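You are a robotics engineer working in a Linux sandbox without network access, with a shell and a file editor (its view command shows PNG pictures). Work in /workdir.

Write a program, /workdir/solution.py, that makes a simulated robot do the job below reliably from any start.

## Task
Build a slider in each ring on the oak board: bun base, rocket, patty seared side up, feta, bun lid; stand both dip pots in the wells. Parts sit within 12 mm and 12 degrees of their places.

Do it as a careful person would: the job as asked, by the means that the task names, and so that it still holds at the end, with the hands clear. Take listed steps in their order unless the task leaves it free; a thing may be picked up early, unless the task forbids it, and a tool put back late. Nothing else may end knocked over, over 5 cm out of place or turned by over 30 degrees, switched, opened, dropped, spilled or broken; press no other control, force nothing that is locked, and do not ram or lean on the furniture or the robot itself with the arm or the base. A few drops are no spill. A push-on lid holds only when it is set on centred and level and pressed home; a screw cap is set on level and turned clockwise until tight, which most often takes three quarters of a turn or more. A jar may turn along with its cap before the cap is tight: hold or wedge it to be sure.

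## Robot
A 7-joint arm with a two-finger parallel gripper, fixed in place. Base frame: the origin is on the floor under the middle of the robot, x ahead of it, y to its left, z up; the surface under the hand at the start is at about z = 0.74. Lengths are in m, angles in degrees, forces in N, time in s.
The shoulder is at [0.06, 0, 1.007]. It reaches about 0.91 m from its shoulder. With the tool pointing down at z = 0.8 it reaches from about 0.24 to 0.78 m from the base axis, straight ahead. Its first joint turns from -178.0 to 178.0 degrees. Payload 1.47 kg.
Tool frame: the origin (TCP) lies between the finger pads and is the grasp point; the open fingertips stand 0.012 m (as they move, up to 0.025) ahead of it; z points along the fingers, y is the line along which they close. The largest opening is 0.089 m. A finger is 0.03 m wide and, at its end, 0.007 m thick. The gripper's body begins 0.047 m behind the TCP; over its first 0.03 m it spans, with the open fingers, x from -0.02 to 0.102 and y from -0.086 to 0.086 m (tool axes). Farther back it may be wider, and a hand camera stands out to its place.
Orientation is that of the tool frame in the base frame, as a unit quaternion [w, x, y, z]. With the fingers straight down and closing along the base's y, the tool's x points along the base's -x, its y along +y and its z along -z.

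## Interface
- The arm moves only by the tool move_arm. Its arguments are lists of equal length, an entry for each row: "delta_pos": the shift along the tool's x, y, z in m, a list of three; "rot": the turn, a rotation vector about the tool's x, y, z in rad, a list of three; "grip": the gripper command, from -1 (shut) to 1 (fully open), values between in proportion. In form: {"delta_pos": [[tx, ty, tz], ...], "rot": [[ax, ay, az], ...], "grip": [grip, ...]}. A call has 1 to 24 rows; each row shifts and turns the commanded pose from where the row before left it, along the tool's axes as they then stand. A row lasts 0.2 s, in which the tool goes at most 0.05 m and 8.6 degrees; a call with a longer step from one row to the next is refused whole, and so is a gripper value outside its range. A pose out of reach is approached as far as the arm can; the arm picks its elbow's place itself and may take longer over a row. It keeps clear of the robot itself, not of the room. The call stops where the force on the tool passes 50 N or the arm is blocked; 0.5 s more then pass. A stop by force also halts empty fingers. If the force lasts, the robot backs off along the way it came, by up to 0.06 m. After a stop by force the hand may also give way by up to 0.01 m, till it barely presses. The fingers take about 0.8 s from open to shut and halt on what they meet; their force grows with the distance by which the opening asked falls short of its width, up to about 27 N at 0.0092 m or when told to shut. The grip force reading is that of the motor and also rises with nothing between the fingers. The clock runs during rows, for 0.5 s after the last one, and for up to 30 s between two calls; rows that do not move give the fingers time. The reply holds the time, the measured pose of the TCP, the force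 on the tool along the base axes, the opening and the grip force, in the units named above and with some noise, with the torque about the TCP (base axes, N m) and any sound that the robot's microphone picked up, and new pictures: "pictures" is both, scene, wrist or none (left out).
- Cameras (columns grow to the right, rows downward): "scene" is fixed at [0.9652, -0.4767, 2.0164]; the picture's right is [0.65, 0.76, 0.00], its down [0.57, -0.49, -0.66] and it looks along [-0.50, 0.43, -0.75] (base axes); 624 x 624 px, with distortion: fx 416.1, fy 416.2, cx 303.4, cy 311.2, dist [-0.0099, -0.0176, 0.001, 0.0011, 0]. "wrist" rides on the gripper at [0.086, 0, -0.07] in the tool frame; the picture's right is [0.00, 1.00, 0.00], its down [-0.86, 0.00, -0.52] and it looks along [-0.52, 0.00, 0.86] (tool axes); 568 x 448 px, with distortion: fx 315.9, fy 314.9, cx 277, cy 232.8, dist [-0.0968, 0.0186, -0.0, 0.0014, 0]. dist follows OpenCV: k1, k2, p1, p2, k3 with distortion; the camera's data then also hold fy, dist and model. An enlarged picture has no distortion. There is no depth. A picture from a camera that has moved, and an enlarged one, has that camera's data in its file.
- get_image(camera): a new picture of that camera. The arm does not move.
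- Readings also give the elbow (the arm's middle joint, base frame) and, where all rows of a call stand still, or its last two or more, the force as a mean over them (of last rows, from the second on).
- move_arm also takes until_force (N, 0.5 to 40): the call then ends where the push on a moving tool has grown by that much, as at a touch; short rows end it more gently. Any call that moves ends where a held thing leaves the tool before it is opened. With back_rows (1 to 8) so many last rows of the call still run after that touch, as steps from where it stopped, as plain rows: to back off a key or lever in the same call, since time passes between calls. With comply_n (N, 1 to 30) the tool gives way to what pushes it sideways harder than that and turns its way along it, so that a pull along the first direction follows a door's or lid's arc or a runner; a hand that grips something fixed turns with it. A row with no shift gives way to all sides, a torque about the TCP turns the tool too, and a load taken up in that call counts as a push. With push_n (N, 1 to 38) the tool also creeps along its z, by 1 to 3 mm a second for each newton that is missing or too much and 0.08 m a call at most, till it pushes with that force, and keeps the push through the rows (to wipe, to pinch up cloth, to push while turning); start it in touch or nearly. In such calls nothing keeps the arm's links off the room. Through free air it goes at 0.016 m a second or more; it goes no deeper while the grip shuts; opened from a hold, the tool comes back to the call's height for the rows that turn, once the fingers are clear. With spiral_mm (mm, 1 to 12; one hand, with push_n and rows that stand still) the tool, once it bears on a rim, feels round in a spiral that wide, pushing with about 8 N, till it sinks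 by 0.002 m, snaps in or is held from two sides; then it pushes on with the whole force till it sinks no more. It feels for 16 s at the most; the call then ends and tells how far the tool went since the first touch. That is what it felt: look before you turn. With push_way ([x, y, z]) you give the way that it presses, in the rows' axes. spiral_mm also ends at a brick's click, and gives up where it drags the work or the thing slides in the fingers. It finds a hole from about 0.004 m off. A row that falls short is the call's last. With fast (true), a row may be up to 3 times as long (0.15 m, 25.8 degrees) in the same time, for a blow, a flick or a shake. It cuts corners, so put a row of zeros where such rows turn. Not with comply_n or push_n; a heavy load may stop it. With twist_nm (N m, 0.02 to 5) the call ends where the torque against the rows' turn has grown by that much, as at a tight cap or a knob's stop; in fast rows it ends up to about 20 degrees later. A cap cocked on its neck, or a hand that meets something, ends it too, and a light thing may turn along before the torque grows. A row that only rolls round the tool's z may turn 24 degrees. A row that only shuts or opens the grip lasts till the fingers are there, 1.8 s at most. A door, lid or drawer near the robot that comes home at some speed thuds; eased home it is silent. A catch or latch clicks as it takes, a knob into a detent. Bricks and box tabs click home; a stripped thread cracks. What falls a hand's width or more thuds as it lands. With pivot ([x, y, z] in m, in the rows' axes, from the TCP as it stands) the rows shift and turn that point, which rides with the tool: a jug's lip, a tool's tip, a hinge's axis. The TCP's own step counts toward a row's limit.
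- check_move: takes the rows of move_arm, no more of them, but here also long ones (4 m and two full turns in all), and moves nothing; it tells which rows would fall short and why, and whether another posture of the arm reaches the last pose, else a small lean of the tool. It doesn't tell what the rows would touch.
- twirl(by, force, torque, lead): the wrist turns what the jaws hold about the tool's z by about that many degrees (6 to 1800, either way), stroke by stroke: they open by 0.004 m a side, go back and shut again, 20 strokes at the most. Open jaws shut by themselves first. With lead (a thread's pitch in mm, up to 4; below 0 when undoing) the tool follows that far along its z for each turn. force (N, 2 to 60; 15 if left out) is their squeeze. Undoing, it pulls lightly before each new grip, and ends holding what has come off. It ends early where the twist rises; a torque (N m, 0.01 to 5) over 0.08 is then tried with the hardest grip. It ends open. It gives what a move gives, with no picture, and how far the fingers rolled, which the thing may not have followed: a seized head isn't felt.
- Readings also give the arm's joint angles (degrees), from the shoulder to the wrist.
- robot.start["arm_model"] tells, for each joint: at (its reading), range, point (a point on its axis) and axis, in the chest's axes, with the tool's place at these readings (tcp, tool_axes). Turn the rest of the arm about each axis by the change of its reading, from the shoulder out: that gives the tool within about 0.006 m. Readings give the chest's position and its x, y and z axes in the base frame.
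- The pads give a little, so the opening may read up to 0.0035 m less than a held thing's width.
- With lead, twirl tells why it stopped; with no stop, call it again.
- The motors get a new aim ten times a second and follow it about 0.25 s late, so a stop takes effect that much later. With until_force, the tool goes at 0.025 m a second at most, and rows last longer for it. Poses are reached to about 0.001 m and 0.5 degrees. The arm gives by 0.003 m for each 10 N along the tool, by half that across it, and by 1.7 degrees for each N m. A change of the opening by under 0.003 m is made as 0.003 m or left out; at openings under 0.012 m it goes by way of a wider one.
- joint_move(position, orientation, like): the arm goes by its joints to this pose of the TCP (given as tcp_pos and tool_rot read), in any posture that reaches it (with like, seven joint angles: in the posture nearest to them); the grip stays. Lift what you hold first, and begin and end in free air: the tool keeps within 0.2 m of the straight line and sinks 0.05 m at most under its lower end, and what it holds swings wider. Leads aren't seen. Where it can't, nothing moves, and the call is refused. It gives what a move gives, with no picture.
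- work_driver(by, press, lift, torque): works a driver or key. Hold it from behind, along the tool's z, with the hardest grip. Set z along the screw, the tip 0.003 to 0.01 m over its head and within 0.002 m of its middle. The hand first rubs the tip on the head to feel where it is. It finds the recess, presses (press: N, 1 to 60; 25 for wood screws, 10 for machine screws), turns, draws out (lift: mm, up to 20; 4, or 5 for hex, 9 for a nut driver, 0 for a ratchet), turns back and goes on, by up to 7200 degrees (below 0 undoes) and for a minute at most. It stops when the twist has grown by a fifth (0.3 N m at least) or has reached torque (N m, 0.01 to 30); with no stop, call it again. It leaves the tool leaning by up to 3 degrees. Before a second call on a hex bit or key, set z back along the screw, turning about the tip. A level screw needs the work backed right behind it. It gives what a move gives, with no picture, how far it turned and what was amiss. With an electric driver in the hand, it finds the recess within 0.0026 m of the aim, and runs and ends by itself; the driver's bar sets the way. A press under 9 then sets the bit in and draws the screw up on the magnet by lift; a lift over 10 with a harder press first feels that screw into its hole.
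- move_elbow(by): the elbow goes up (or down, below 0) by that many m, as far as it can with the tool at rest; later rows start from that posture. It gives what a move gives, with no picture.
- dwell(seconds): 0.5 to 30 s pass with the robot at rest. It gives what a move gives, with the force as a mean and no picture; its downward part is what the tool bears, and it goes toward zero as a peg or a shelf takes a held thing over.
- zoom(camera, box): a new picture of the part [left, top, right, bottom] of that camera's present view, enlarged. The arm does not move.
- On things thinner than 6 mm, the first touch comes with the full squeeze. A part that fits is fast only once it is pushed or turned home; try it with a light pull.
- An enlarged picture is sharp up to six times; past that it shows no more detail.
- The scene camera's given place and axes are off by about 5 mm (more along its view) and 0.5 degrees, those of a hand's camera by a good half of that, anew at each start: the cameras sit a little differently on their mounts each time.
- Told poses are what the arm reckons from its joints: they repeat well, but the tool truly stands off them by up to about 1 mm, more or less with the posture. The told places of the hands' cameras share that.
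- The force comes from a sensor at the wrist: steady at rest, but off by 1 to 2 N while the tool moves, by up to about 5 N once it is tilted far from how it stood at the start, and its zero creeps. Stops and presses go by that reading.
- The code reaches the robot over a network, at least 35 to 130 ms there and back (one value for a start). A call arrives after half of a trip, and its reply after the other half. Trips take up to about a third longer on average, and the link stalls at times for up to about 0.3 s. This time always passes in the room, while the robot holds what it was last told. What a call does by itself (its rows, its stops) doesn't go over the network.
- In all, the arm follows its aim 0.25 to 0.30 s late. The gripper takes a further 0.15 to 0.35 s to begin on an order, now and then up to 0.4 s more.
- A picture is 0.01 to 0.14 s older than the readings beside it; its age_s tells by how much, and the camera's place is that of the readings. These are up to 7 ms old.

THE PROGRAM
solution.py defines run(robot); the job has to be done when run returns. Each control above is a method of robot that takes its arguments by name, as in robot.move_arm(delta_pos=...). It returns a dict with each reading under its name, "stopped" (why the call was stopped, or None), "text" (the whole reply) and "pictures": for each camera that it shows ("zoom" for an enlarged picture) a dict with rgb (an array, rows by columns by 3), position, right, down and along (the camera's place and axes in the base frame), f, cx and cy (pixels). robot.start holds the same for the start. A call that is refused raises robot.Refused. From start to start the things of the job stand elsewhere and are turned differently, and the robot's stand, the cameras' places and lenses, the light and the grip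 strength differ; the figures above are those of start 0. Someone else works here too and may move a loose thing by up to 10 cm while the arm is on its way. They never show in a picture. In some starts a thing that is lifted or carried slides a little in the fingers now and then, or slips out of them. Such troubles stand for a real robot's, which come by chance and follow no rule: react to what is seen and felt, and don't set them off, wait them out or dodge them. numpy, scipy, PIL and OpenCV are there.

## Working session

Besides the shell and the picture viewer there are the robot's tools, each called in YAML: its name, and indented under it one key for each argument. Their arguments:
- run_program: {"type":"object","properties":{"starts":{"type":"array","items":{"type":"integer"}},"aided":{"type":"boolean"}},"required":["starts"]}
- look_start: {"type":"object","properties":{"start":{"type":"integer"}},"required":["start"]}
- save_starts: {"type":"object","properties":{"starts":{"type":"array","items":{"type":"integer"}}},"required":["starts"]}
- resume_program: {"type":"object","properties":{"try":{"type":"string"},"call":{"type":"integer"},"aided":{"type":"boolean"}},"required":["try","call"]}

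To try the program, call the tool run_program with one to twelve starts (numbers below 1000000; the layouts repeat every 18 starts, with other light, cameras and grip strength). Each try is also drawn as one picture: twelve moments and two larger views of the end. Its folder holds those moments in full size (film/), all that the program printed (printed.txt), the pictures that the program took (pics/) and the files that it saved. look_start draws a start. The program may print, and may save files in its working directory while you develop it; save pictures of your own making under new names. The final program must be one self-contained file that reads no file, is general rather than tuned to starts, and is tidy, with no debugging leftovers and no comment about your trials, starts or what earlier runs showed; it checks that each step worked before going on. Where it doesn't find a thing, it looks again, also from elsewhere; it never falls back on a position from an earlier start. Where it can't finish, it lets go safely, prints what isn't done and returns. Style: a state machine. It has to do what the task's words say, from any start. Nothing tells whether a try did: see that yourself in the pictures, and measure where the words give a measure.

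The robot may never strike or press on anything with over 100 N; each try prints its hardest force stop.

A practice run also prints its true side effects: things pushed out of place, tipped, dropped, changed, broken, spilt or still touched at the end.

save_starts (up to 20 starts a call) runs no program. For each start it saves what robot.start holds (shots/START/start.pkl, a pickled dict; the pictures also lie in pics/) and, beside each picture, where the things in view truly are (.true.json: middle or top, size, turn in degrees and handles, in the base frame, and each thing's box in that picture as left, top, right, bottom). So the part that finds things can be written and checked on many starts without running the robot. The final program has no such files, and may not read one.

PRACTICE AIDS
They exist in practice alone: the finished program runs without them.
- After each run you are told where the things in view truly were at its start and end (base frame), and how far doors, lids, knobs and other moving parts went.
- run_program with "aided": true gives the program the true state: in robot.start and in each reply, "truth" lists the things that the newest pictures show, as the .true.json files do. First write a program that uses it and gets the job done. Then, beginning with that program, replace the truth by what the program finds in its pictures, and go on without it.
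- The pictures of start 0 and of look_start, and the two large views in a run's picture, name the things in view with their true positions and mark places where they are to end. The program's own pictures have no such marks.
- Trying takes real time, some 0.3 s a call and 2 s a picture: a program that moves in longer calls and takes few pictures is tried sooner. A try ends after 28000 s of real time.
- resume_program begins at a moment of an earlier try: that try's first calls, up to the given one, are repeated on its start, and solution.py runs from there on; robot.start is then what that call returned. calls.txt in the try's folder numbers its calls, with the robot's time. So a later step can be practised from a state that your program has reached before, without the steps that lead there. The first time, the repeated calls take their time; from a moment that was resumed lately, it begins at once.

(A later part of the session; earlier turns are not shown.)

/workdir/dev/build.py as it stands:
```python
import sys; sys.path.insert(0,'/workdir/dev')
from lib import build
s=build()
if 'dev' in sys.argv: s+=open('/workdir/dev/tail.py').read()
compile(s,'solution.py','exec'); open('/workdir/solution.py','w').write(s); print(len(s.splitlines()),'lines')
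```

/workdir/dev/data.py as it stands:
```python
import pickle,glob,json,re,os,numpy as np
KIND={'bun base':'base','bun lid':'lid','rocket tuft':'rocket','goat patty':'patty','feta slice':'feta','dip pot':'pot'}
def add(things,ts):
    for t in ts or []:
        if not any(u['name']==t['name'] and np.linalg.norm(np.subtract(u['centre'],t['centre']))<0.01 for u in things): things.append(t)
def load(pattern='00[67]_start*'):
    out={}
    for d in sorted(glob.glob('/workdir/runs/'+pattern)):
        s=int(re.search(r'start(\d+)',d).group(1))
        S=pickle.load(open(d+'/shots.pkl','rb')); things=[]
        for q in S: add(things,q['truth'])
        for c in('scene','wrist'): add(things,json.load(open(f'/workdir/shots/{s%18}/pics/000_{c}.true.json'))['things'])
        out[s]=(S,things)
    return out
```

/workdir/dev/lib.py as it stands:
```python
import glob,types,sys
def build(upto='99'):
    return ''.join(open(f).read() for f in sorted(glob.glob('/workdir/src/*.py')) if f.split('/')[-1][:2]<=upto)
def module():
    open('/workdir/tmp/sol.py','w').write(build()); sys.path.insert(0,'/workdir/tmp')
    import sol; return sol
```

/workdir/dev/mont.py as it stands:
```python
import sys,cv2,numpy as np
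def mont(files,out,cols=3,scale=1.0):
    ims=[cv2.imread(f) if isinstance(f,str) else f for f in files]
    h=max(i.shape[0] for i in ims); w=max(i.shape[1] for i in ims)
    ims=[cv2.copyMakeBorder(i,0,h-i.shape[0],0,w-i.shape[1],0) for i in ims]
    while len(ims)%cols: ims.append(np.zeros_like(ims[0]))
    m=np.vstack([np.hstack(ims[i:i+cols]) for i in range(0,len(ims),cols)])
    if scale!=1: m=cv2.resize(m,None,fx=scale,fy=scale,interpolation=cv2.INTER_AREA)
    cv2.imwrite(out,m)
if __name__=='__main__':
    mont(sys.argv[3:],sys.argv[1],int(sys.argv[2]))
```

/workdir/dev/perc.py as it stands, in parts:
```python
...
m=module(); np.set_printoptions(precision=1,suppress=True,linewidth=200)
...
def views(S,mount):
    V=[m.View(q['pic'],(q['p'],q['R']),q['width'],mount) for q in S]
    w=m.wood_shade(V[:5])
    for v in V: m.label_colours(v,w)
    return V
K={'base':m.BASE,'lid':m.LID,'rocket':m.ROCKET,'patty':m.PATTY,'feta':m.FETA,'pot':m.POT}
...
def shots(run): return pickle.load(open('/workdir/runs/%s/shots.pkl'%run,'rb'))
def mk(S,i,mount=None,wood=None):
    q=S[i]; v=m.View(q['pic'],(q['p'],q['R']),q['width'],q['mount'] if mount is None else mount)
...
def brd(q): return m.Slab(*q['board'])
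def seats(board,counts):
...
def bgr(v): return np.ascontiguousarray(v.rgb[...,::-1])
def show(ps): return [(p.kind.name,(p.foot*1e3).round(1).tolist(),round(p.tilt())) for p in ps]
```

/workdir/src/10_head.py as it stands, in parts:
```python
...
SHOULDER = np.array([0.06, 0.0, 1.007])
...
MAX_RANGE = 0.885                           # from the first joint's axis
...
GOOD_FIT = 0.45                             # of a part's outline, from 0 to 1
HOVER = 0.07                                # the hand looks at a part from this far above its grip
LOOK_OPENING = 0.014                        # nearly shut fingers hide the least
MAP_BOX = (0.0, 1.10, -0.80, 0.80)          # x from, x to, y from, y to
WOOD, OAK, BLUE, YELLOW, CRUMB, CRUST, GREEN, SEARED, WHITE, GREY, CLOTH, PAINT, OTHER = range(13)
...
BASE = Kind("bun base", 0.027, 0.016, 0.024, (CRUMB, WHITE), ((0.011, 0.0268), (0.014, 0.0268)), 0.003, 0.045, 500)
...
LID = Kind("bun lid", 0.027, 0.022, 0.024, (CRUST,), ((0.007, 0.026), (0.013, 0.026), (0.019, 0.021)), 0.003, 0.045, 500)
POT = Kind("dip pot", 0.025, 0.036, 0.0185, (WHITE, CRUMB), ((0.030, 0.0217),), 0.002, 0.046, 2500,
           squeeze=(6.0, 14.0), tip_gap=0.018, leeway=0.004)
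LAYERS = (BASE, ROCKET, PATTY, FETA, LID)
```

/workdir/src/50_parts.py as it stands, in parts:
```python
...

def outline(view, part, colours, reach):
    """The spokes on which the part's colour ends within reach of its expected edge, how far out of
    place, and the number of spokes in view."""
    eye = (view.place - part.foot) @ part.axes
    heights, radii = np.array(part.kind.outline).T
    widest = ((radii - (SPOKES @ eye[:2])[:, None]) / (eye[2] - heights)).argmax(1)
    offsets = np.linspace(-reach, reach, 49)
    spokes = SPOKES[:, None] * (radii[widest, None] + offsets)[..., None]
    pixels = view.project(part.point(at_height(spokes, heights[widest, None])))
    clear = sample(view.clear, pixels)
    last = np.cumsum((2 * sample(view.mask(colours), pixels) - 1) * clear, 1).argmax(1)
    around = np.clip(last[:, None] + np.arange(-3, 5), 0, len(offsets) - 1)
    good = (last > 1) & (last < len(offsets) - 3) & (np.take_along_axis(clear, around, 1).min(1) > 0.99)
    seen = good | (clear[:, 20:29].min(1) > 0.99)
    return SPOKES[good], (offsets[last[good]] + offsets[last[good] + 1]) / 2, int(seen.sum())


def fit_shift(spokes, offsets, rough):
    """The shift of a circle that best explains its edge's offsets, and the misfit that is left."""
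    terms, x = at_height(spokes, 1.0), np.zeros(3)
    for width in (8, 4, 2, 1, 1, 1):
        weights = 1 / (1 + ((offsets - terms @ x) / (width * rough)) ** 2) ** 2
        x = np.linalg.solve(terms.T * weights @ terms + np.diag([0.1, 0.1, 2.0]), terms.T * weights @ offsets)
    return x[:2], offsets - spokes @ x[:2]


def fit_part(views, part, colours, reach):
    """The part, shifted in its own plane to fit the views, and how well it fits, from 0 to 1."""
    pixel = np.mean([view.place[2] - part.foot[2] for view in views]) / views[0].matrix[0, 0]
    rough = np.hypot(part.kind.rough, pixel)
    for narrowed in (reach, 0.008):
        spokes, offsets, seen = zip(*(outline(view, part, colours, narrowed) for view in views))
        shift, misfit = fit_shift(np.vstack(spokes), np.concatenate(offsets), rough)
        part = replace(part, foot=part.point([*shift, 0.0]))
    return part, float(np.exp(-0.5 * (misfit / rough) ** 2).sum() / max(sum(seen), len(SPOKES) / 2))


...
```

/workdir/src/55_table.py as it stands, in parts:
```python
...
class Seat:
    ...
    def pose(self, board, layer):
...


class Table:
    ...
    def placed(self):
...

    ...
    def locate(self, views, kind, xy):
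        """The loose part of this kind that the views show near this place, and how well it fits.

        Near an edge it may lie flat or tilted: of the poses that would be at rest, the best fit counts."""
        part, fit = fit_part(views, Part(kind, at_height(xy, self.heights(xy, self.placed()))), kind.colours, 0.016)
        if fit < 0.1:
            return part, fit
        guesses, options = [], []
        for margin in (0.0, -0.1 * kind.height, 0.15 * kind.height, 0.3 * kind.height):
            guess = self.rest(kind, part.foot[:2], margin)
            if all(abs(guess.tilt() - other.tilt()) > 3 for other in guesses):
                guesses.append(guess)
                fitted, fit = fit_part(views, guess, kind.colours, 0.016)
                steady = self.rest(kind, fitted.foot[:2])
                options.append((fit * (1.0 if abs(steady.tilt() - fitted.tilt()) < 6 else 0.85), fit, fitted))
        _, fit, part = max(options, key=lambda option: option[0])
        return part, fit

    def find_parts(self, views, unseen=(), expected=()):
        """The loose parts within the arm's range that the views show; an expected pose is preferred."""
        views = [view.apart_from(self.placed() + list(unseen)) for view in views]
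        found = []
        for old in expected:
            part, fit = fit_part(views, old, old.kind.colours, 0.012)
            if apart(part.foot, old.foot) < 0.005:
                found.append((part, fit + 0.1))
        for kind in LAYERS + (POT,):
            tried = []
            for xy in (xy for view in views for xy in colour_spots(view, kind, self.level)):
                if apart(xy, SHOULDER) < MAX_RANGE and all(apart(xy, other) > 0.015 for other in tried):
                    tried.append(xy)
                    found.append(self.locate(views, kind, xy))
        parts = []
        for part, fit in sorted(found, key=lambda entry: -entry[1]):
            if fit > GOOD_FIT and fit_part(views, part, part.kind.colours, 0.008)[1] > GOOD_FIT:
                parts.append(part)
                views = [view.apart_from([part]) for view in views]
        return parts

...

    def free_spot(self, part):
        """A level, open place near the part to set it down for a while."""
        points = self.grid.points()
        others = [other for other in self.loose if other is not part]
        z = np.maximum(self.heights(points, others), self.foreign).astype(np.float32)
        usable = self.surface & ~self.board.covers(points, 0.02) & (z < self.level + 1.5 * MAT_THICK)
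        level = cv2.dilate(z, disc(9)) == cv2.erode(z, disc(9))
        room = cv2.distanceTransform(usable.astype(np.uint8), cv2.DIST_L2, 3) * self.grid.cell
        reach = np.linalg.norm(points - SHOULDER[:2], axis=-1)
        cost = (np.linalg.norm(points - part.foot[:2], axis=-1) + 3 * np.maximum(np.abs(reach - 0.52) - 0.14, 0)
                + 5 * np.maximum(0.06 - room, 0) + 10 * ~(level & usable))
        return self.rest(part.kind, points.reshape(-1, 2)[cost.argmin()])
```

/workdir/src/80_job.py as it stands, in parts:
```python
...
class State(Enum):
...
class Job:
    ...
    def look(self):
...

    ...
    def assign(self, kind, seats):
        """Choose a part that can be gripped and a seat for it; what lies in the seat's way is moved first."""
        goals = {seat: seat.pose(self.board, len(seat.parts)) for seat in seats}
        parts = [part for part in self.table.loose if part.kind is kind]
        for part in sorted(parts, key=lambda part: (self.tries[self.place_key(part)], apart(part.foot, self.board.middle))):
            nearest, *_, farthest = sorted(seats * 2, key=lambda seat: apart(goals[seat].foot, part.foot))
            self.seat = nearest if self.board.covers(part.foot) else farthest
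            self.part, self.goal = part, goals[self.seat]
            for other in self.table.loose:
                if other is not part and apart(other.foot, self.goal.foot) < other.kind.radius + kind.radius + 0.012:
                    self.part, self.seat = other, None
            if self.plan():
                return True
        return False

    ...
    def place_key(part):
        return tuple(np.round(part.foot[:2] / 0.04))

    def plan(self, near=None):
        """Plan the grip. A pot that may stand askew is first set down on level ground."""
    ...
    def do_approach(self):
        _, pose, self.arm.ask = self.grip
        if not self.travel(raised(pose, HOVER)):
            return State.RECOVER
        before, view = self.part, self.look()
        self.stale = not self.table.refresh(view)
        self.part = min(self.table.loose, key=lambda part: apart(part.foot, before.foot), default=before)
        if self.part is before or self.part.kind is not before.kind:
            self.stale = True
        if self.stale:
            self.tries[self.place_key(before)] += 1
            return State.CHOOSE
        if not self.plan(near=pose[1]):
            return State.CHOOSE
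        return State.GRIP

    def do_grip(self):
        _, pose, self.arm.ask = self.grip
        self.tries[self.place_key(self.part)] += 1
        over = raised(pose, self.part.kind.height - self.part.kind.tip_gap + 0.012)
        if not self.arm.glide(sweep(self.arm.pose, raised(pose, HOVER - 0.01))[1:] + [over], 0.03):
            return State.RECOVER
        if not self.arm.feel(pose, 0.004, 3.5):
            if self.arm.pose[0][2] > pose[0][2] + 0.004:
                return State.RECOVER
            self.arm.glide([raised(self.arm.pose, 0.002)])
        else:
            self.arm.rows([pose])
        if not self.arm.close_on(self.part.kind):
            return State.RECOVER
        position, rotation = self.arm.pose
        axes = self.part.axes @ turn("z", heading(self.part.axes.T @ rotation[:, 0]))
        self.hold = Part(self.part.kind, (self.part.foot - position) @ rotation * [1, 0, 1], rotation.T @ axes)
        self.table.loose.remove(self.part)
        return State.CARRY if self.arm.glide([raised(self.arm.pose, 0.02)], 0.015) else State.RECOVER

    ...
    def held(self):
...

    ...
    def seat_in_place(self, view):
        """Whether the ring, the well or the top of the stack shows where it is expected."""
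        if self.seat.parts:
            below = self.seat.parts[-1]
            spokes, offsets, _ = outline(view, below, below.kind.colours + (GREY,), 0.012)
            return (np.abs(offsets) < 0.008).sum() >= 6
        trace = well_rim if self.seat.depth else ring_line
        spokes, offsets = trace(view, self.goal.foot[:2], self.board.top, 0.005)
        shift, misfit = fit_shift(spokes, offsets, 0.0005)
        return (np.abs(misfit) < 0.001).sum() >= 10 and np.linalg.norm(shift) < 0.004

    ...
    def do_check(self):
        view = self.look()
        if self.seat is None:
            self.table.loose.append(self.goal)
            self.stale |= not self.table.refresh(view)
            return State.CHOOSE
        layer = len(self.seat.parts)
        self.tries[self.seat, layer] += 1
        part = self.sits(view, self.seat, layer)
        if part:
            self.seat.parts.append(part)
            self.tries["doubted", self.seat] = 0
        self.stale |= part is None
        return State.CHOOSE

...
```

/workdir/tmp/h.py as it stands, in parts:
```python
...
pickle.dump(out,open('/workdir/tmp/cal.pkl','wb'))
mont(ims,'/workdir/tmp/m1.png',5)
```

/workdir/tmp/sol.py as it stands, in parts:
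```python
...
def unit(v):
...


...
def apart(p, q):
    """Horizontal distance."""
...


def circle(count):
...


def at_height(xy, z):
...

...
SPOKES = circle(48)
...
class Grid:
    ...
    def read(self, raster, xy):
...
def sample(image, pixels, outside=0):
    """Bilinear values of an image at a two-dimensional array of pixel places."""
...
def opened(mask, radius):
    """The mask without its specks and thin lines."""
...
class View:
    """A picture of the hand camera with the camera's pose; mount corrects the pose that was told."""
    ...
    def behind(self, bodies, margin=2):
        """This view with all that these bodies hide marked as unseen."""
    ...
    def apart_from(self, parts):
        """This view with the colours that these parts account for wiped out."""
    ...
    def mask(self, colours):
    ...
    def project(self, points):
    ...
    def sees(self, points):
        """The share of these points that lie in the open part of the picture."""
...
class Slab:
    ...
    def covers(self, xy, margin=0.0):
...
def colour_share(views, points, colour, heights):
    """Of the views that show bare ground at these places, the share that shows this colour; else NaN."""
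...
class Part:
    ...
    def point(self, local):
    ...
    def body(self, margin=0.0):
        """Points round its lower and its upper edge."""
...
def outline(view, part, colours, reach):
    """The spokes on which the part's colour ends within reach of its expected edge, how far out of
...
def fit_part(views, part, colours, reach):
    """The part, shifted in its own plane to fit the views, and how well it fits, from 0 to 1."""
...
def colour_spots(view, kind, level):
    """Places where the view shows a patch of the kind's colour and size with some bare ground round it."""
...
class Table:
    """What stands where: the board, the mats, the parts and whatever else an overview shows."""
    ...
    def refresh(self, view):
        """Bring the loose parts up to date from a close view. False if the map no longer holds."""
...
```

```bash
cd /workdir && cat > tmp/j2.py <<'E'
import sys; sys.path.insert(0,'/workdir/dev')
from perc import *
D=load(); cal=pickle.load(open('/workdir/tmp/cal.pkl','rb'))
R={}
for s,(S,T) in D.items():
    V=views(S,cal[s][0])
    for t in T:
        if KIND.get(t['name']) not in('feta','pot') or t['tilt']>2: continue
        k=K[KIND[t['name']]]
        p0=m.Part(k,np.array(t['centre'])-[0,0,k.height/2+.001])
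        for i,v in enumerate(V):
            if i>=5 and i<9: continue
            if v.sees(p0.body(.008))<.99: continue
            own=S[i].get('target',{}).get('centre')==t['centre']
            for nm,cols in (('plain',k.colours),('grey',k.colours+(m.GREY,))):
                p,fit=m.fit_part([v],p0,cols,.016)
                sp,off,seen=m.outline(v,p,cols,.008)
                if len(off)<5: print('none',s,i,t['name']); continue
                e=(p.foot-p0.foot)[:2]; d=(p.foot-v.place)
                R.setdefault((k.name,'survey' if i<5 else 'own' if own else 'side',nm),[]).append([np.median(off)*1e3,np.std(off)*1e3,fit,np.linalg.norm(e)*1e3,e@m.unit(d[:2])*1e3])
np.set_printoptions(precision=2)
for k in sorted(R):
    a=np.array(R[k]); print('%-34s'%str(k),len(a),'grow',np.percentile(a[:,0],[0,5,50,95]),'sd %.1f'%np.median(a[:,1]),'fit',np.percentile(a[:,2],[0,5,50]),'err',np.percentile(a[:,3],[50,95,100]),'away %.1f'%np.median(a[:,4]))
E
python3 tmp/j2.py
cat > tmp/a.py <<'E'
import sys; sys.path.insert(0,'/workdir/dev')
from perc import *
S=shots('008_start36'); b=brd(S[68])
V=[mk(S,i) for i in range(40,46)]
T=m.Table(V,b,seats(b,[4,3,3,0,0])); print(show(T.loose)); L=list(T.loose)
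v=mk(S,39); print(T.refresh(v),show(T.loose))
E
python3 tmp/a.py
```

```text
('dip pot', 'own', 'grey')         21 grow [2.   2.17 2.83 3.83] sd 0.9 fit [0.18 0.2  0.44] err [1.9  2.99 3.1 ] away 1.1
('dip pot', 'own', 'plain')        21 grow [0.17 0.5  1.5  2.17] sd 1.3 fit [0.63 0.65 0.76] err [1.68 2.38 3.09] away 0.5
('dip pot', 'side', 'grey')        43 grow [-0.83 -0.5   0.5   1.48] sd 0.7 fit [0.54 0.75 0.92] err [1.41 3.82 4.17] away 0.9
('dip pot', 'side', 'plain')       43 grow [-1.5  -0.83  0.17  0.5 ] sd 0.5 fit [0.75 0.88 0.95] err [1.36 3.95 4.08] away 0.6
('dip pot', 'survey', 'grey')      75 grow [-0.5  -0.27  0.83  4.5 ] sd 0.6 fit [0.19 0.23 0.93] err [1.81 3.71 6.13] away 0.9
('dip pot', 'survey', 'plain')     75 grow [-1.17 -0.72  0.17  1.17] sd 0.6 fit [0.8  0.87 0.95] err [1.56 3.42 4.54] away 0.7
('feta', 'own', 'grey')            40 grow [0.17 0.17 0.5  1.18] sd 0.3 fit [0.58 0.76 0.95] err [1.31 2.94 3.53] away 0.6
('feta', 'own', 'plain')           40 grow [0.17 0.17 0.5  1.17] sd 0.3 fit [0.72 0.79 0.95] err [1.29 3.   4.08] away 0.7
('feta', 'side', 'grey')           108 grow [-0.5  -0.5   0.17  1.17] sd 0.4 fit [0.75 0.81 0.96] err [1.5  2.95 4.86] away 0.2
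('feta', 'side', 'plain')          108 grow [-0.5  -0.5   0.17  0.83] sd 0.4 fit [0.81 0.87 0.96] err [1.5  3.24 4.05] away 0.3
('feta', 'survey', 'grey')         94 grow [-1.17 -1.06 -0.5   1.5 ] sd 0.5 fit [0.64 0.79 0.94] err [1.64 2.56 2.7 ] away 0.4
('feta', 'survey', 'plain')        94 grow [-1.17 -1.06 -0.5   1.28] sd 0.5 fit [0.65 0.82 0.94] err [1.67 2.65 3.01] away 0.5
[('dip pot', [637.9, 284.3, 746.5], 0), ('feta', [615.1, -406.5, 746.5], 0), ('bun lid', [522.4, 375.1, 746.5], 0), ('dip pot', [719.7, 341.6, 738.5], 0), ('feta', [330.0, -404.5, 738.5], 0), ('bun lid', [335.1, 427.8, 738.5], 0), ('bun lid', [366.8, 247.1, 746.5], 0)]
False [('dip pot', [637.9, 284.3, 746.5], 0), ('bun lid', [522.4, 375.1, 746.5], 0), ('dip pot', [719.7, 341.6, 738.5], 0), ('feta', [330.0, -404.5, 738.5], 0), ('bun lid', [335.1, 427.8, 738.5], 0), ('bun lid', [366.8, 247.1, 746.5], 0), ('feta', [614.1, -407.2, 746.5], 0), ('patty', [609.4, -134.6, 752.9], 29)]
```

```bash
cd /workdir && cat > tmp/a.py <<'E'
import sys; sys.path.insert(0,'/workdir/dev')
from perc import *
D=load(); cal=pickle.load(open('/workdir/tmp/cal.pkl','rb'))
ims=[]
def crop(v,p0,s):
    u,w=v.project(p0.point([0,0,.033])).astype(int); a=cv2.copyMakeBorder(bgr(v),64,64,64,64,0)[w:w+128,u:u+128]
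    a=cv2.resize(a,None,fx=2,fy=2,interpolation=cv2.INTER_CUBIC); cv2.putText(a,f'{s}',(3,14),0,.5,(255,255,255)); ims.append(a)
for s,(S,T) in D.items():
    for i,q in enumerate(S):
        t=q.get('target')
        if t and t['name']=='dip pot':
            v=m.View(q['pic'],(q['p'],q['R']),q['width'],cal[s][0])
            crop(v,m.Part(m.POT,np.array(t['centre'])-[0,0,.019]),s)
S=shots('008_start36'); crop(mk(S,68),m.Part(m.POT,np.array([.7197,.3416,.7385])),36)
print(len(ims))
mont(ims[-24:],'tmp/m1.png',6,1.0)
E
python3 tmp/a.py
```

```text
24
```

View /workdir/tmp/m1.png

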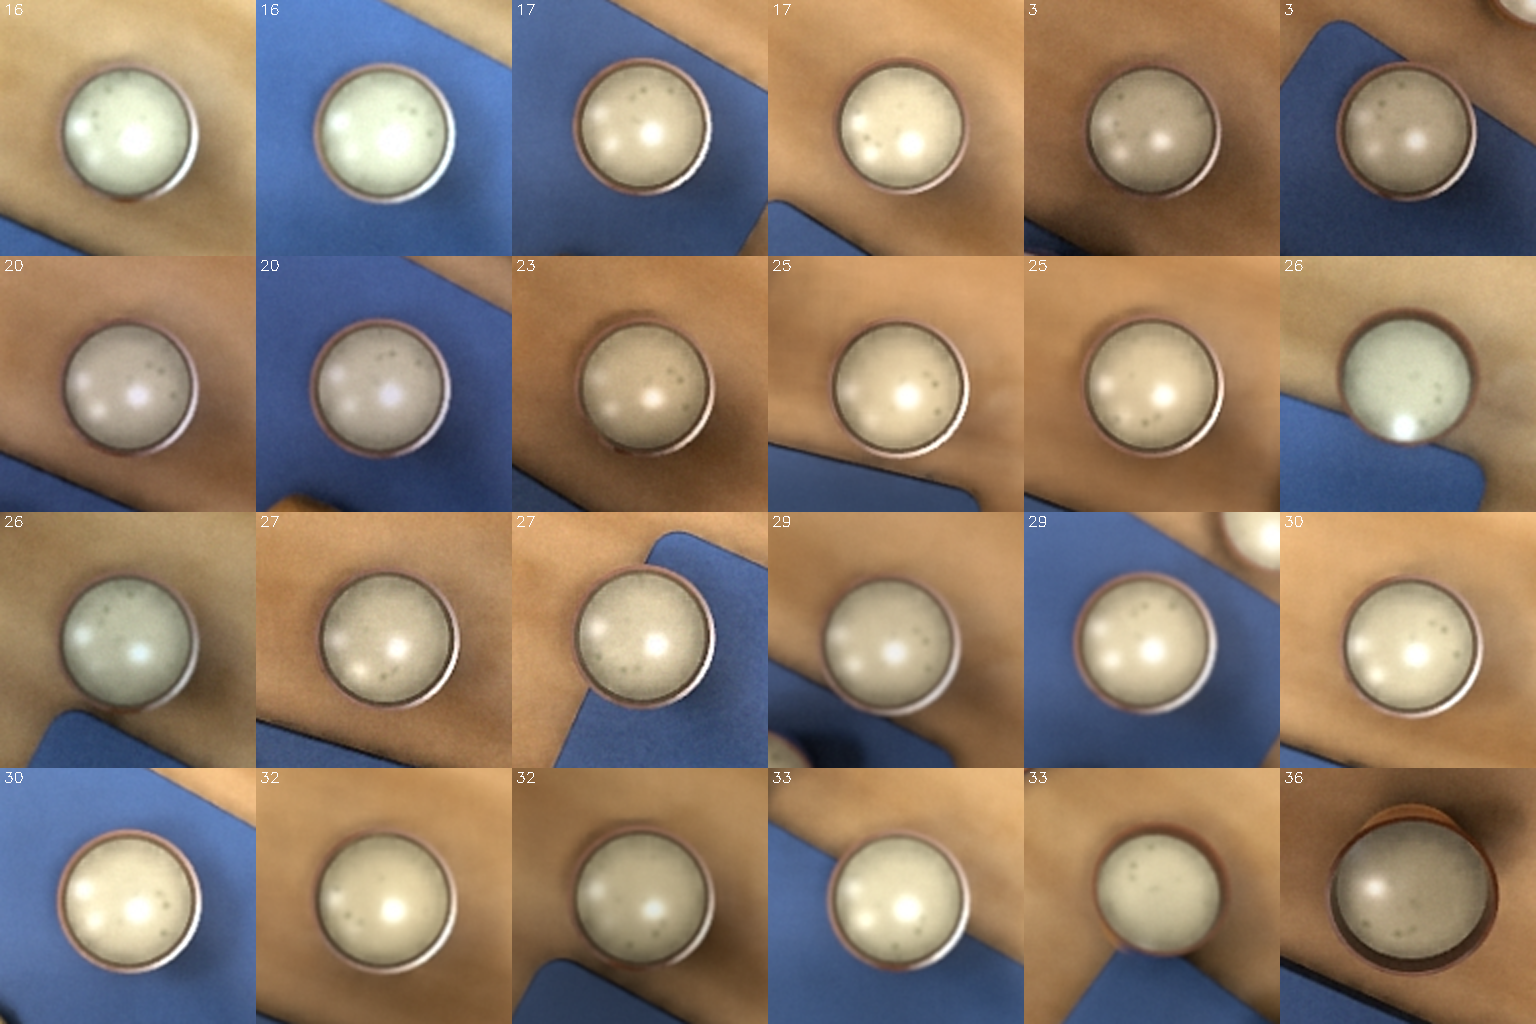

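```bash
cd /workdir && python3 - <<'E'
import re
p='src/50_parts.py'; s=open(p).read()
a=s.index('def outline('); b=s.index('def fit_shift(')
s=s[:a]+'''def edge_pixels(view, part, circles, offsets, sunk=False):
    """Pixels along the spokes, across the edge that the view has of these circles (heights and radii).

    That is the outermost one on each spoke, or the innermost for what is seen through an opening."""
    eye = (view.place - part.foot) @ part.axes
    heights, radii = np.array(circles).T
    extent = (radii - (SPOKES @ eye[:2])[:, None]) / (eye[2] - heights)
    edge = (-extent if sunk else extent).argmax(1)
    spokes = SPOKES[:, None] * (radii[edge, None] + offsets)[..., None]
    return view.project(part.point(at_height(spokes, heights[edge, None])))


def best_edges(score, clear, offsets):
    """The spokes with a best place in plain view, that place on each, and the number of spokes in view."""
    best, middle = score.argmax(1), len(offsets) // 2
    around = np.clip(best[:, None] + np.arange(-3, 5), 0, len(offsets) - 1)
    good = (best > 1) & (best < len(offsets) - 3) & (np.take_along_axis(clear, around, 1).min(1) > 0.99)
    seen = good | (clear[:, middle - 4:middle + 5].min(1) > 0.99)
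    return SPOKES[good], (offsets[best[good]] + offsets[best[good] + 1]) / 2, int(seen.sum())


def colour_edge(view, part, reach, shade=()):
    """Where the part's colour ends, as offsets from its expected edge."""
    offsets = np.linspace(-reach, reach, 49)
    pixels = edge_pixels(view, part, part.kind.outline, offsets)
    clear, inside = sample(view.clear, pixels), sample(view.mask(part.kind.colours + shade), pixels)
    return best_edges(np.cumsum((2 * inside - 1) * clear, 1), clear, offsets)


def close_edge(view, part, reach):
    """The same for a close view, where the hand's shade greys what is white. A dip ends in a dark line."""
    if part.kind is not POT:
        return colour_edge(view, part, reach, (GREY,) if WHITE in part.kind.colours else ())
    offsets = np.arange(-reach, reach, 0.0003)
    pixels = edge_pixels(view, part, POT.outline + (POT_MOUTH,), offsets, sunk=True)
    clear, inside = sample(view.clear, pixels), sample(view.mask(POT.colours + (GREY,)), pixels)
    rise = np.diff(cv2.GaussianBlur(sample(view.grey, pixels), (7, 1), 1.5), axis=1)
    after_glint = cv2.dilate(rise.clip(0), np.ones((1, 12), np.uint8), anchor=(11, 0))
    dip_before = cv2.erode(inside, np.ones((1, 16), np.uint8), anchor=(15, 0))
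    fall = (-rise - after_glint) * np.roll(dip_before, 6, 1)[:, :-1] * clear[:, 1:]
    return best_edges(fall * (fall > 0.012), clear, offsets)


'''+s[b:]
s=s.replace('def fit_part(views, part, colours, reach):','def fit_part(views, part, trace, reach):').replace('zip(*(outline(view, part, colours, narrowed) for view in views))','zip(*(trace(view, part, narrowed) for view in views))')
open(p,'w').write(s)
p='src/10_head.py'; s=open(p).read()
s=s.replace('LAYERS = (BASE','POT_MOUTH = (0.036, 0.0232)                 # height and radius\nLAYERS = (BASE')
open(p,'w').write(s)
p='src/55_table.py'; s=open(p).read()
s=s.replace('kind.colours, 0.016)','colour_edge, 0.016)').replace('fit_part(views, old, old.colour_edge, 0.012)','XX').replace('part.kind.colours, 0.008','colour_edge, 0.008').replace('old.kind.colours, 0.012','close_edge, 0.012')
open(p,'w').write(s)
E
grep -n fit_part src/*.py
cat > tmp/j2.py <<'E'
import sys; sys.path.insert(0,'/workdir/dev')
from perc import *
D=load(); cal=pickle.load(open('/workdir/tmp/cal.pkl','rb'))
R={}; ims=[]
def draw(v,p,s):
    sp,off,seen=m.close_edge(v,p,.008)
    u,w=v.project(p.point([0,0,.033])).astype(int); a=cv2.copyMakeBorder(bgr(v),64,64,64,64,0)[w:w+128,u:u+128]
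    a=cv2.resize(a,None,fx=2,fy=2,interpolation=cv2.INTER_CUBIC); cv2.putText(a,f'{s}',(3,14),0,.5,(255,255,255))
    for d,o in zip(sp,off):
        j=np.argmax(m.SPOKES@d); px=m.edge_pixels(v,p,m.POT.outline+(m.POT_MOUTH,),np.array([0,o]),True)[j]
        for q,c in zip(px,((0,255,0),(0,0,255))): cv2.circle(a,tuple(np.rint((q-[u-64,w-64]+.5)*2-.5).astype(int)),1,c,-1)
    ims.append(a)
for s,(S,T) in D.items():
    V=views(S,cal[s][0])
    for t in T:
        if KIND.get(t['name']) not in('pot',) or t['tilt']>2: continue
        k=K[KIND[t['name']]]
        p0=m.Part(k,np.array(t['centre'])-[0,0,k.height/2])
        for i,v in enumerate(V):
            if i>=5 and i<9: continue
            if v.sees(p0.body(.008))<.99: continue
            own=S[i].get('target',{}).get('centre')==t['centre']
            for nm,tr in (('plain',m.colour_edge),('close',m.close_edge)):
                p,fit=m.fit_part([v],p0,tr,.016)
                sp,off,seen=tr(v,p,.008)
                if len(off)<5: print('none',s,i,t['name']); continue
                e=(p.foot-p0.foot)[:2]; d=(p.foot-v.place)
                R.setdefault((k.name,'survey' if i<5 else 'own' if own else 'side',nm),[]).append([np.median(off)*1e3,np.std(off)*1e3,fit,np.linalg.norm(e)*1e3,e@m.unit(d[:2])*1e3])
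            if i>8 and (own or np.linalg.norm(d)<.3) and len(ims)<22 and s%2: draw(v,p,s)
S=shots('008_start36')
for i,f in ((68,[.7197,.3416,.7395]),(68,[.638,.284,.7475]),(75,[.638,.284,.7475])):
    v=mk(S,i); p,fit=m.fit_part([v],m.Part(m.POT,np.array(f)),m.close_edge,.016); print(p.foot*1e3,'%.2f'%fit,[np.array(t['centre'])*1e3 for t in S[i]['truth'] if 'pot' in t['name']]); draw(v,p,36)
np.set_printoptions(precision=2)
for k in sorted(R):
    a=np.array(R[k]); print('%-34s'%str(k),len(a),'grow',np.percentile(a[:,0],[0,5,50,95]),'sd %.1f'%np.median(a[:,1]),'fit',np.percentile(a[:,2],[0,5,50]),'err',np.percentile(a[:,3],[50,95,100]),'away %.1f'%np.median(a[:,4]))
mont(ims[-18:],'tmp/m1.png',6,1.0)
E
python3 tmp/j2.py
```

```text
src/50_parts.py:81:def fit_part(views, part, trace, reach):
src/55_table.py:72:        part, fit = fit_part(views, Part(kind, at_height(xy, self.heights(xy, self.placed()))), colour_edge, 0.016)
src/55_table.py:80:                fitted, fit = fit_part(views, guess, colour_edge, 0.016)
src/55_table.py:91:            part, fit = fit_part(views, old, close_edge, 0.012)
src/55_table.py:102:            if fit > GOOD_FIT and fit_part(views, part, colour_edge, 0.008)[1] > GOOD_FIT:
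src/80_job.py:126:        part, fit = fit_part([view], goal, goal.kind.colours, 0.016)
src/80_job.py:266:        seen, fit = fit_part([view], held, held.kind.colours + ((GREY,) if WHITE in held.kind.colours else ()), 0.016)
[720.5 341.5 739.5] 0.98 [array([639., 284., 766.]), array([720., 341., 758.])]
[640.1 285.4 747.5] 0.99 [array([639., 284., 766.]), array([720., 341., 758.])]
[639.2 284.6 747.5] 0.91 [array([639., 284., 766.]), array([720., 341., 758.])]
('dip pot', 'own', 'close')        21 grow [-0.05 -0.05  0.55  0.55] sd 0.1 fit [0.9  0.93 0.97] err [1.23 3.3  3.58] away 0.5
('dip pot', 'own', 'plain')        21 grow [0.17 0.17 1.5  2.17] sd 1.2 fit [0.65 0.68 0.78] err [1.74 2.28 3.09] away 0.6
('dip pot', 'side', 'close')       42 grow [0.25 0.25 0.55 0.85] sd 0.3 fit [0.83 0.89 0.96] err [1.38 4.49 5.11] away -1.0
('dip pot', 'side', 'plain')       42 grow [-1.83 -0.83 -0.    0.5 ] sd 0.5 fit [0.72 0.86 0.96] err [1.34 4.24 4.51] away -0.3
('dip pot', 'survey', 'close')     75 grow [0.55 0.55 0.85 1.45] sd 0.4 fit [0.8  0.85 0.93] err [1.5  2.47 3.42] away -0.7
('dip pot', 'survey', 'plain')     75 grow [-1.17 -0.83  0.17  1.17] sd 0.6 fit [0.8  0.88 0.96] err [1.55 3.03 3.68] away -0.0
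```

View /workdir/tmp/m1.png

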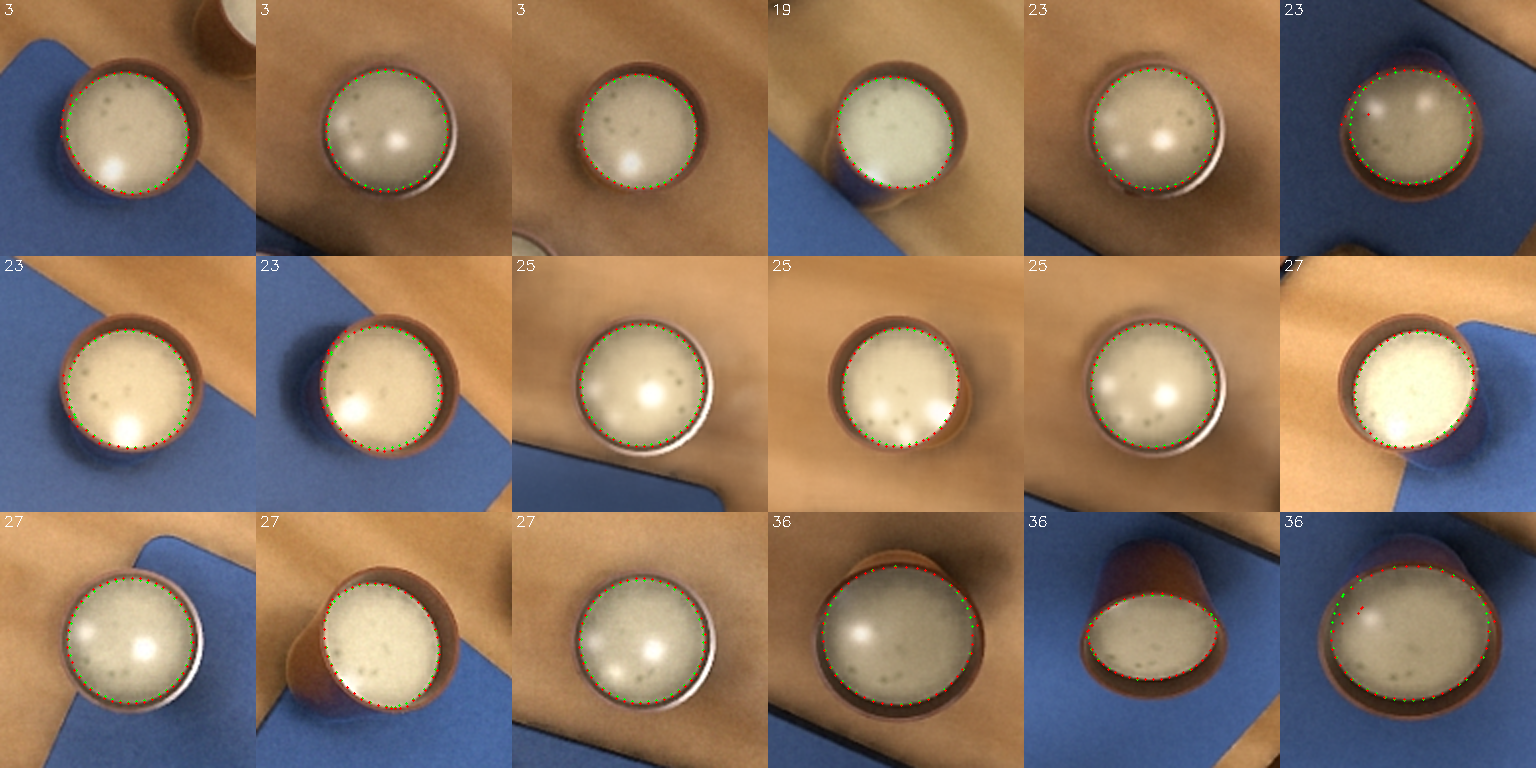

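```bash
cd /workdir && python3 - <<'E'
import pickle,numpy as np
C=pickle.load(open('runs/008_start36/calls.pkl','rb'))
for n,name,k,r in C[16:38]:
    if 'tcp_pos' in r: print(n,name,len(k.get('grip',[])),np.round(np.sum(k['delta_pos'],0)*1e3,1) if 'delta_pos' in k else '',k.get('until_force',''),'t',r['time_s'],r['tcp_pos'],r['ft_force'],r['width'],r['gripper_force'],(r['stopped'] or '')[:90])
print(C[21][3]['text'])
E
```

```text
17 joint_move 0   t 24.5 [0.5425, -0.0135, 0.9543] [0.1, -0.1, 0.0] 0.0137 0.1 
19 move_arm 22 [ 33.8   3.6 111.7]  t 33.6 [0.58, 0.0217, 0.8534] [-0.2, -0.2, 0.0] 0.0137 0.1 
21 move_arm 13 [-0.9  0.5 61.9] 4.0 t 37.0 [0.5784, 0.0216, 0.7911] [0.0, -0.1, 0.2] 0.0137 0.1 
22 move_arm 23 [ 0.8  0.5 15.6] 2.5 t 41.0 [0.5779, 0.0218, 0.7818] [-0.3, -0.2, 0.6] 0.0137 0.1 stopped in row 17: the force on the tool changed by as much as was asked; the commanded po
23 move_arm 15 [ -26.9 -352.6  -60.7]  t 49.0 [0.4229, 0.3486, 0.8415] [-0.3, -0.4, 0.2] 0.0781 0.0 
25 move_arm 5 [-1.4 -0.9 43.3]  t 51.1 [0.4213, 0.3484, 0.7977] [-0.2, -0.1, -0.1] 0.0781 0.0 
26 move_arm 7 [-0.1  0.1 25.5] 3.5 t 53.1 [0.4216, 0.3484, 0.7726] [0.1, -0.2, 0.1] 0.0781 0.1 
27 move_arm 1 [-0.3 -0.1  0.4]  t 53.9 [0.4213, 0.3484, 0.7729] [-0.3, 0.0, 0.0] 0.0781 0.0 
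28 move_arm 1 [0. 0. 0.]  t 55.5 [0.4213, 0.3484, 0.7737] [-0.5, -0.3, 1.5] 0.0464 4.1 
29 dwell 0   t 56.5 [0.4213, 0.3484, 0.7737] [-0.2, 0.0, 1.8] 0.0464 3.5 
30 dwell 0   t 57.5 [0.4213, 0.3484, 0.7737] [-0.1, 0.0, 2.0] 0.0464 3.7 
31 move_arm 5 [ -0.   0. -20.]  t 59.1 [0.4204, 0.3482, 0.7924] [-0.2, 0.0, -0.2] 0.0464 3.1 
32 move_arm 23 [-59.5 441.1 -15.4]  t 64.7 [0.5803, -0.0741, 0.8099] [-0.1, -0.1, 0.0] 0.0464 3.2 
34 move_arm 5 [ 2.6 -0.2 18.2] 3.0 t 66.5 [0.583, -0.0732, 0.7913] [-0.4, 0.1, 0.2] 0.0464 3.1 
35 move_arm 10 [-0.2  0.1  9.1] 2.0 t 69.3 [0.5837, -0.0735, 0.7834] [-0.2, -0.1, 0.2] 0.0464 3.1 stopped in row 10: the force on the tool changed by as much as was asked; the commanded po
36 move_arm 1 [0. 0. 0.]  t 70.5 [0.5837, -0.0735, 0.7835] [-0.2, 0.0, 0.1] 0.0641 0.1 
37 move_arm 6 [ -0.3   0.1 -70. ]  t 72.2 [0.5826, -0.0731, 0.8533] [-0.1, -0.2, -0.3] 0.068 0.1 
time_s: 41.0
tcp_pos: [0.5779, 0.0218, 0.7818]
tool_rot: [0.001, 1.0, 0.023, -0.001]
ft_force: [-0.3, -0.2, 0.6]
wrist_torque: [0.03, 0.01, 0.01]
width: 0.0137
gripper_force: 0.1
joint angles: [-0.5, 24.9, 3.0, 117.1, -2.1, 38.2, 1.3]
elbow: [0.2309, 0.0009, 1.2509]
joints allow a turn about the tool's z of: [210.0, -210.0]
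chest position: [-0.0, 0.0, 1.0071]
chest axes: [[1.0, 0.0, 0.0], [0.0, 1.0, 0.0], [0.0, 0.0, 1.0]]
stopped in row 17: the force on the tool changed by as much as was asked; the commanded pose now lies on the row's line, as far along as the tool got
```

```bash
cd /workdir && python3 - <<'E'
p='src/55_table.py'; s=open(p).read()
a=s.index('    def find_parts('); b=s.index('    def free_spot(')
s=s[:a]+'''    def find_parts(self, views, known=()):
        """The loose parts within the arm's range that the views show, besides the known ones."""
        views, found, parts = [view.apart_from(self.placed() + list(known)) for view in views], [], []
        for kind in LAYERS + (POT,):
            tried = []
            for xy in (xy for view in views for xy in colour_spots(view, kind, self.level)):
                if apart(xy, SHOULDER) < MAX_RANGE and all(apart(xy, other) > 0.015 for other in tried):
                    tried.append(xy)
                    found.append(self.locate(views, kind, xy))
        for part, fit in sorted(found, key=lambda entry: -entry[1]):
            if fit > GOOD_FIT and fit_part(views, part, colour_edge, 0.008)[1] > GOOD_FIT:
                parts.append(part)
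                views = [view.apart_from([part]) for view in views]
        return parts

    def refresh(self, view, target):
        """Bring a part and its neighbours up to date from a close view, and drop those that are gone.

        False if anything there is not as the map has it."""
        count, in_view = len(self.loose), view.behind([part.body() for part in self.placed()])
        for part in list(self.loose):
            if part is target or apart(part.foot, target.foot) < NEARBY and in_view.sees(part.body(0.004)) > 0.9:
                seen, fit = fit_part([view], part, close_edge, 0.016)
                if fit > GOOD_FIT and apart(seen.foot, part.foot) < 0.008:
                    part.foot = seen.foot
                else:
                    self.loose.remove(part)
        points = self.grid.points()
        for colour, mat in self.mats.items():
            share = colour_share([view], points, colour, (mat.top,))
            wrong = (share < 0.5) & mat.covers(points, -0.006) | (share > 0.5) & ~mat.covers(points, 0.012)
            if opened(wrong, 2).sum() * self.grid.cell ** 2 > 0.0008:
                return False
        strangers = [part for part in self.find_parts([view], self.loose) if apart(part.foot, target.foot) < NEARBY]
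        return len(self.loose) == count and not strangers

'''+s[b:]
open(p,'w').write(s)
p='src/10_head.py'; s=open(p).read()
s=s.replace("LOOK_OPENING = 0.014 ","NEARBY = 0.13                               # what lies this near a part bears on its grip\nLOOK_OPENING = 0.014 ").replace("((0.030, 0.0217),)","((0.030, 0.022),)").replace("(0.036, 0.0232)","(0.036, 0.0236)")
open(p,'w').write(s)
p='src/80_job.py'; s=open(p).read()
s=s.replace("fit_part([view], goal, goal.kind.colours, 0.016)","fit_part([view], goal, close_edge, 0.016)")
s=s.replace("fit_part([view], held, held.kind.colours + ((GREY,) if WHITE in held.kind.colours else ()), 0.016)","fit_part([view], held, close_edge, 0.016)")
s=s.replace("outline(view, below, below.kind.colours + (GREY,), 0.012)","colour_edge(view, below, 0.012, (GREY,))")
a=s.index("        before, view = self.part, self.look()"); b=s.index("    def do_grip(")
s=s[:a]+'''        place = self.place_key(self.part)
        as_mapped = self.table.refresh(self.look(), self.part)
        self.tries[place] += 1
        self.stale = self.part not in self.table.loose or not as_mapped and self.tries[place] == 1
        return State.GRIP if not self.stale and self.plan(near=pose[1]) else State.CHOOSE

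'''+s[b:]
s=s.replace("        self.tries[self.place_key(self.part)] += 1\n        over","        over")
s=s.replace("        return tuple(np.round(part.foot[:2] / 0.04))","        return part.kind, *np.round(part.foot[:2] / 0.04)")
s=s.replace("self.stale |= not self.table.refresh(view)","self.stale |= not self.table.refresh(view, self.goal)")
s=s.replace("parts = [part for part in self.table.loose if part.kind is kind]","parts = [part for part in self.table.loose if part.kind is kind and self.tries[self.place_key(part)] < 6]")
open(p,'w').write(s)
E
python3 dev/build.py dev; python3 -V
```

```text
1340 lines
Python 3.13.15
```

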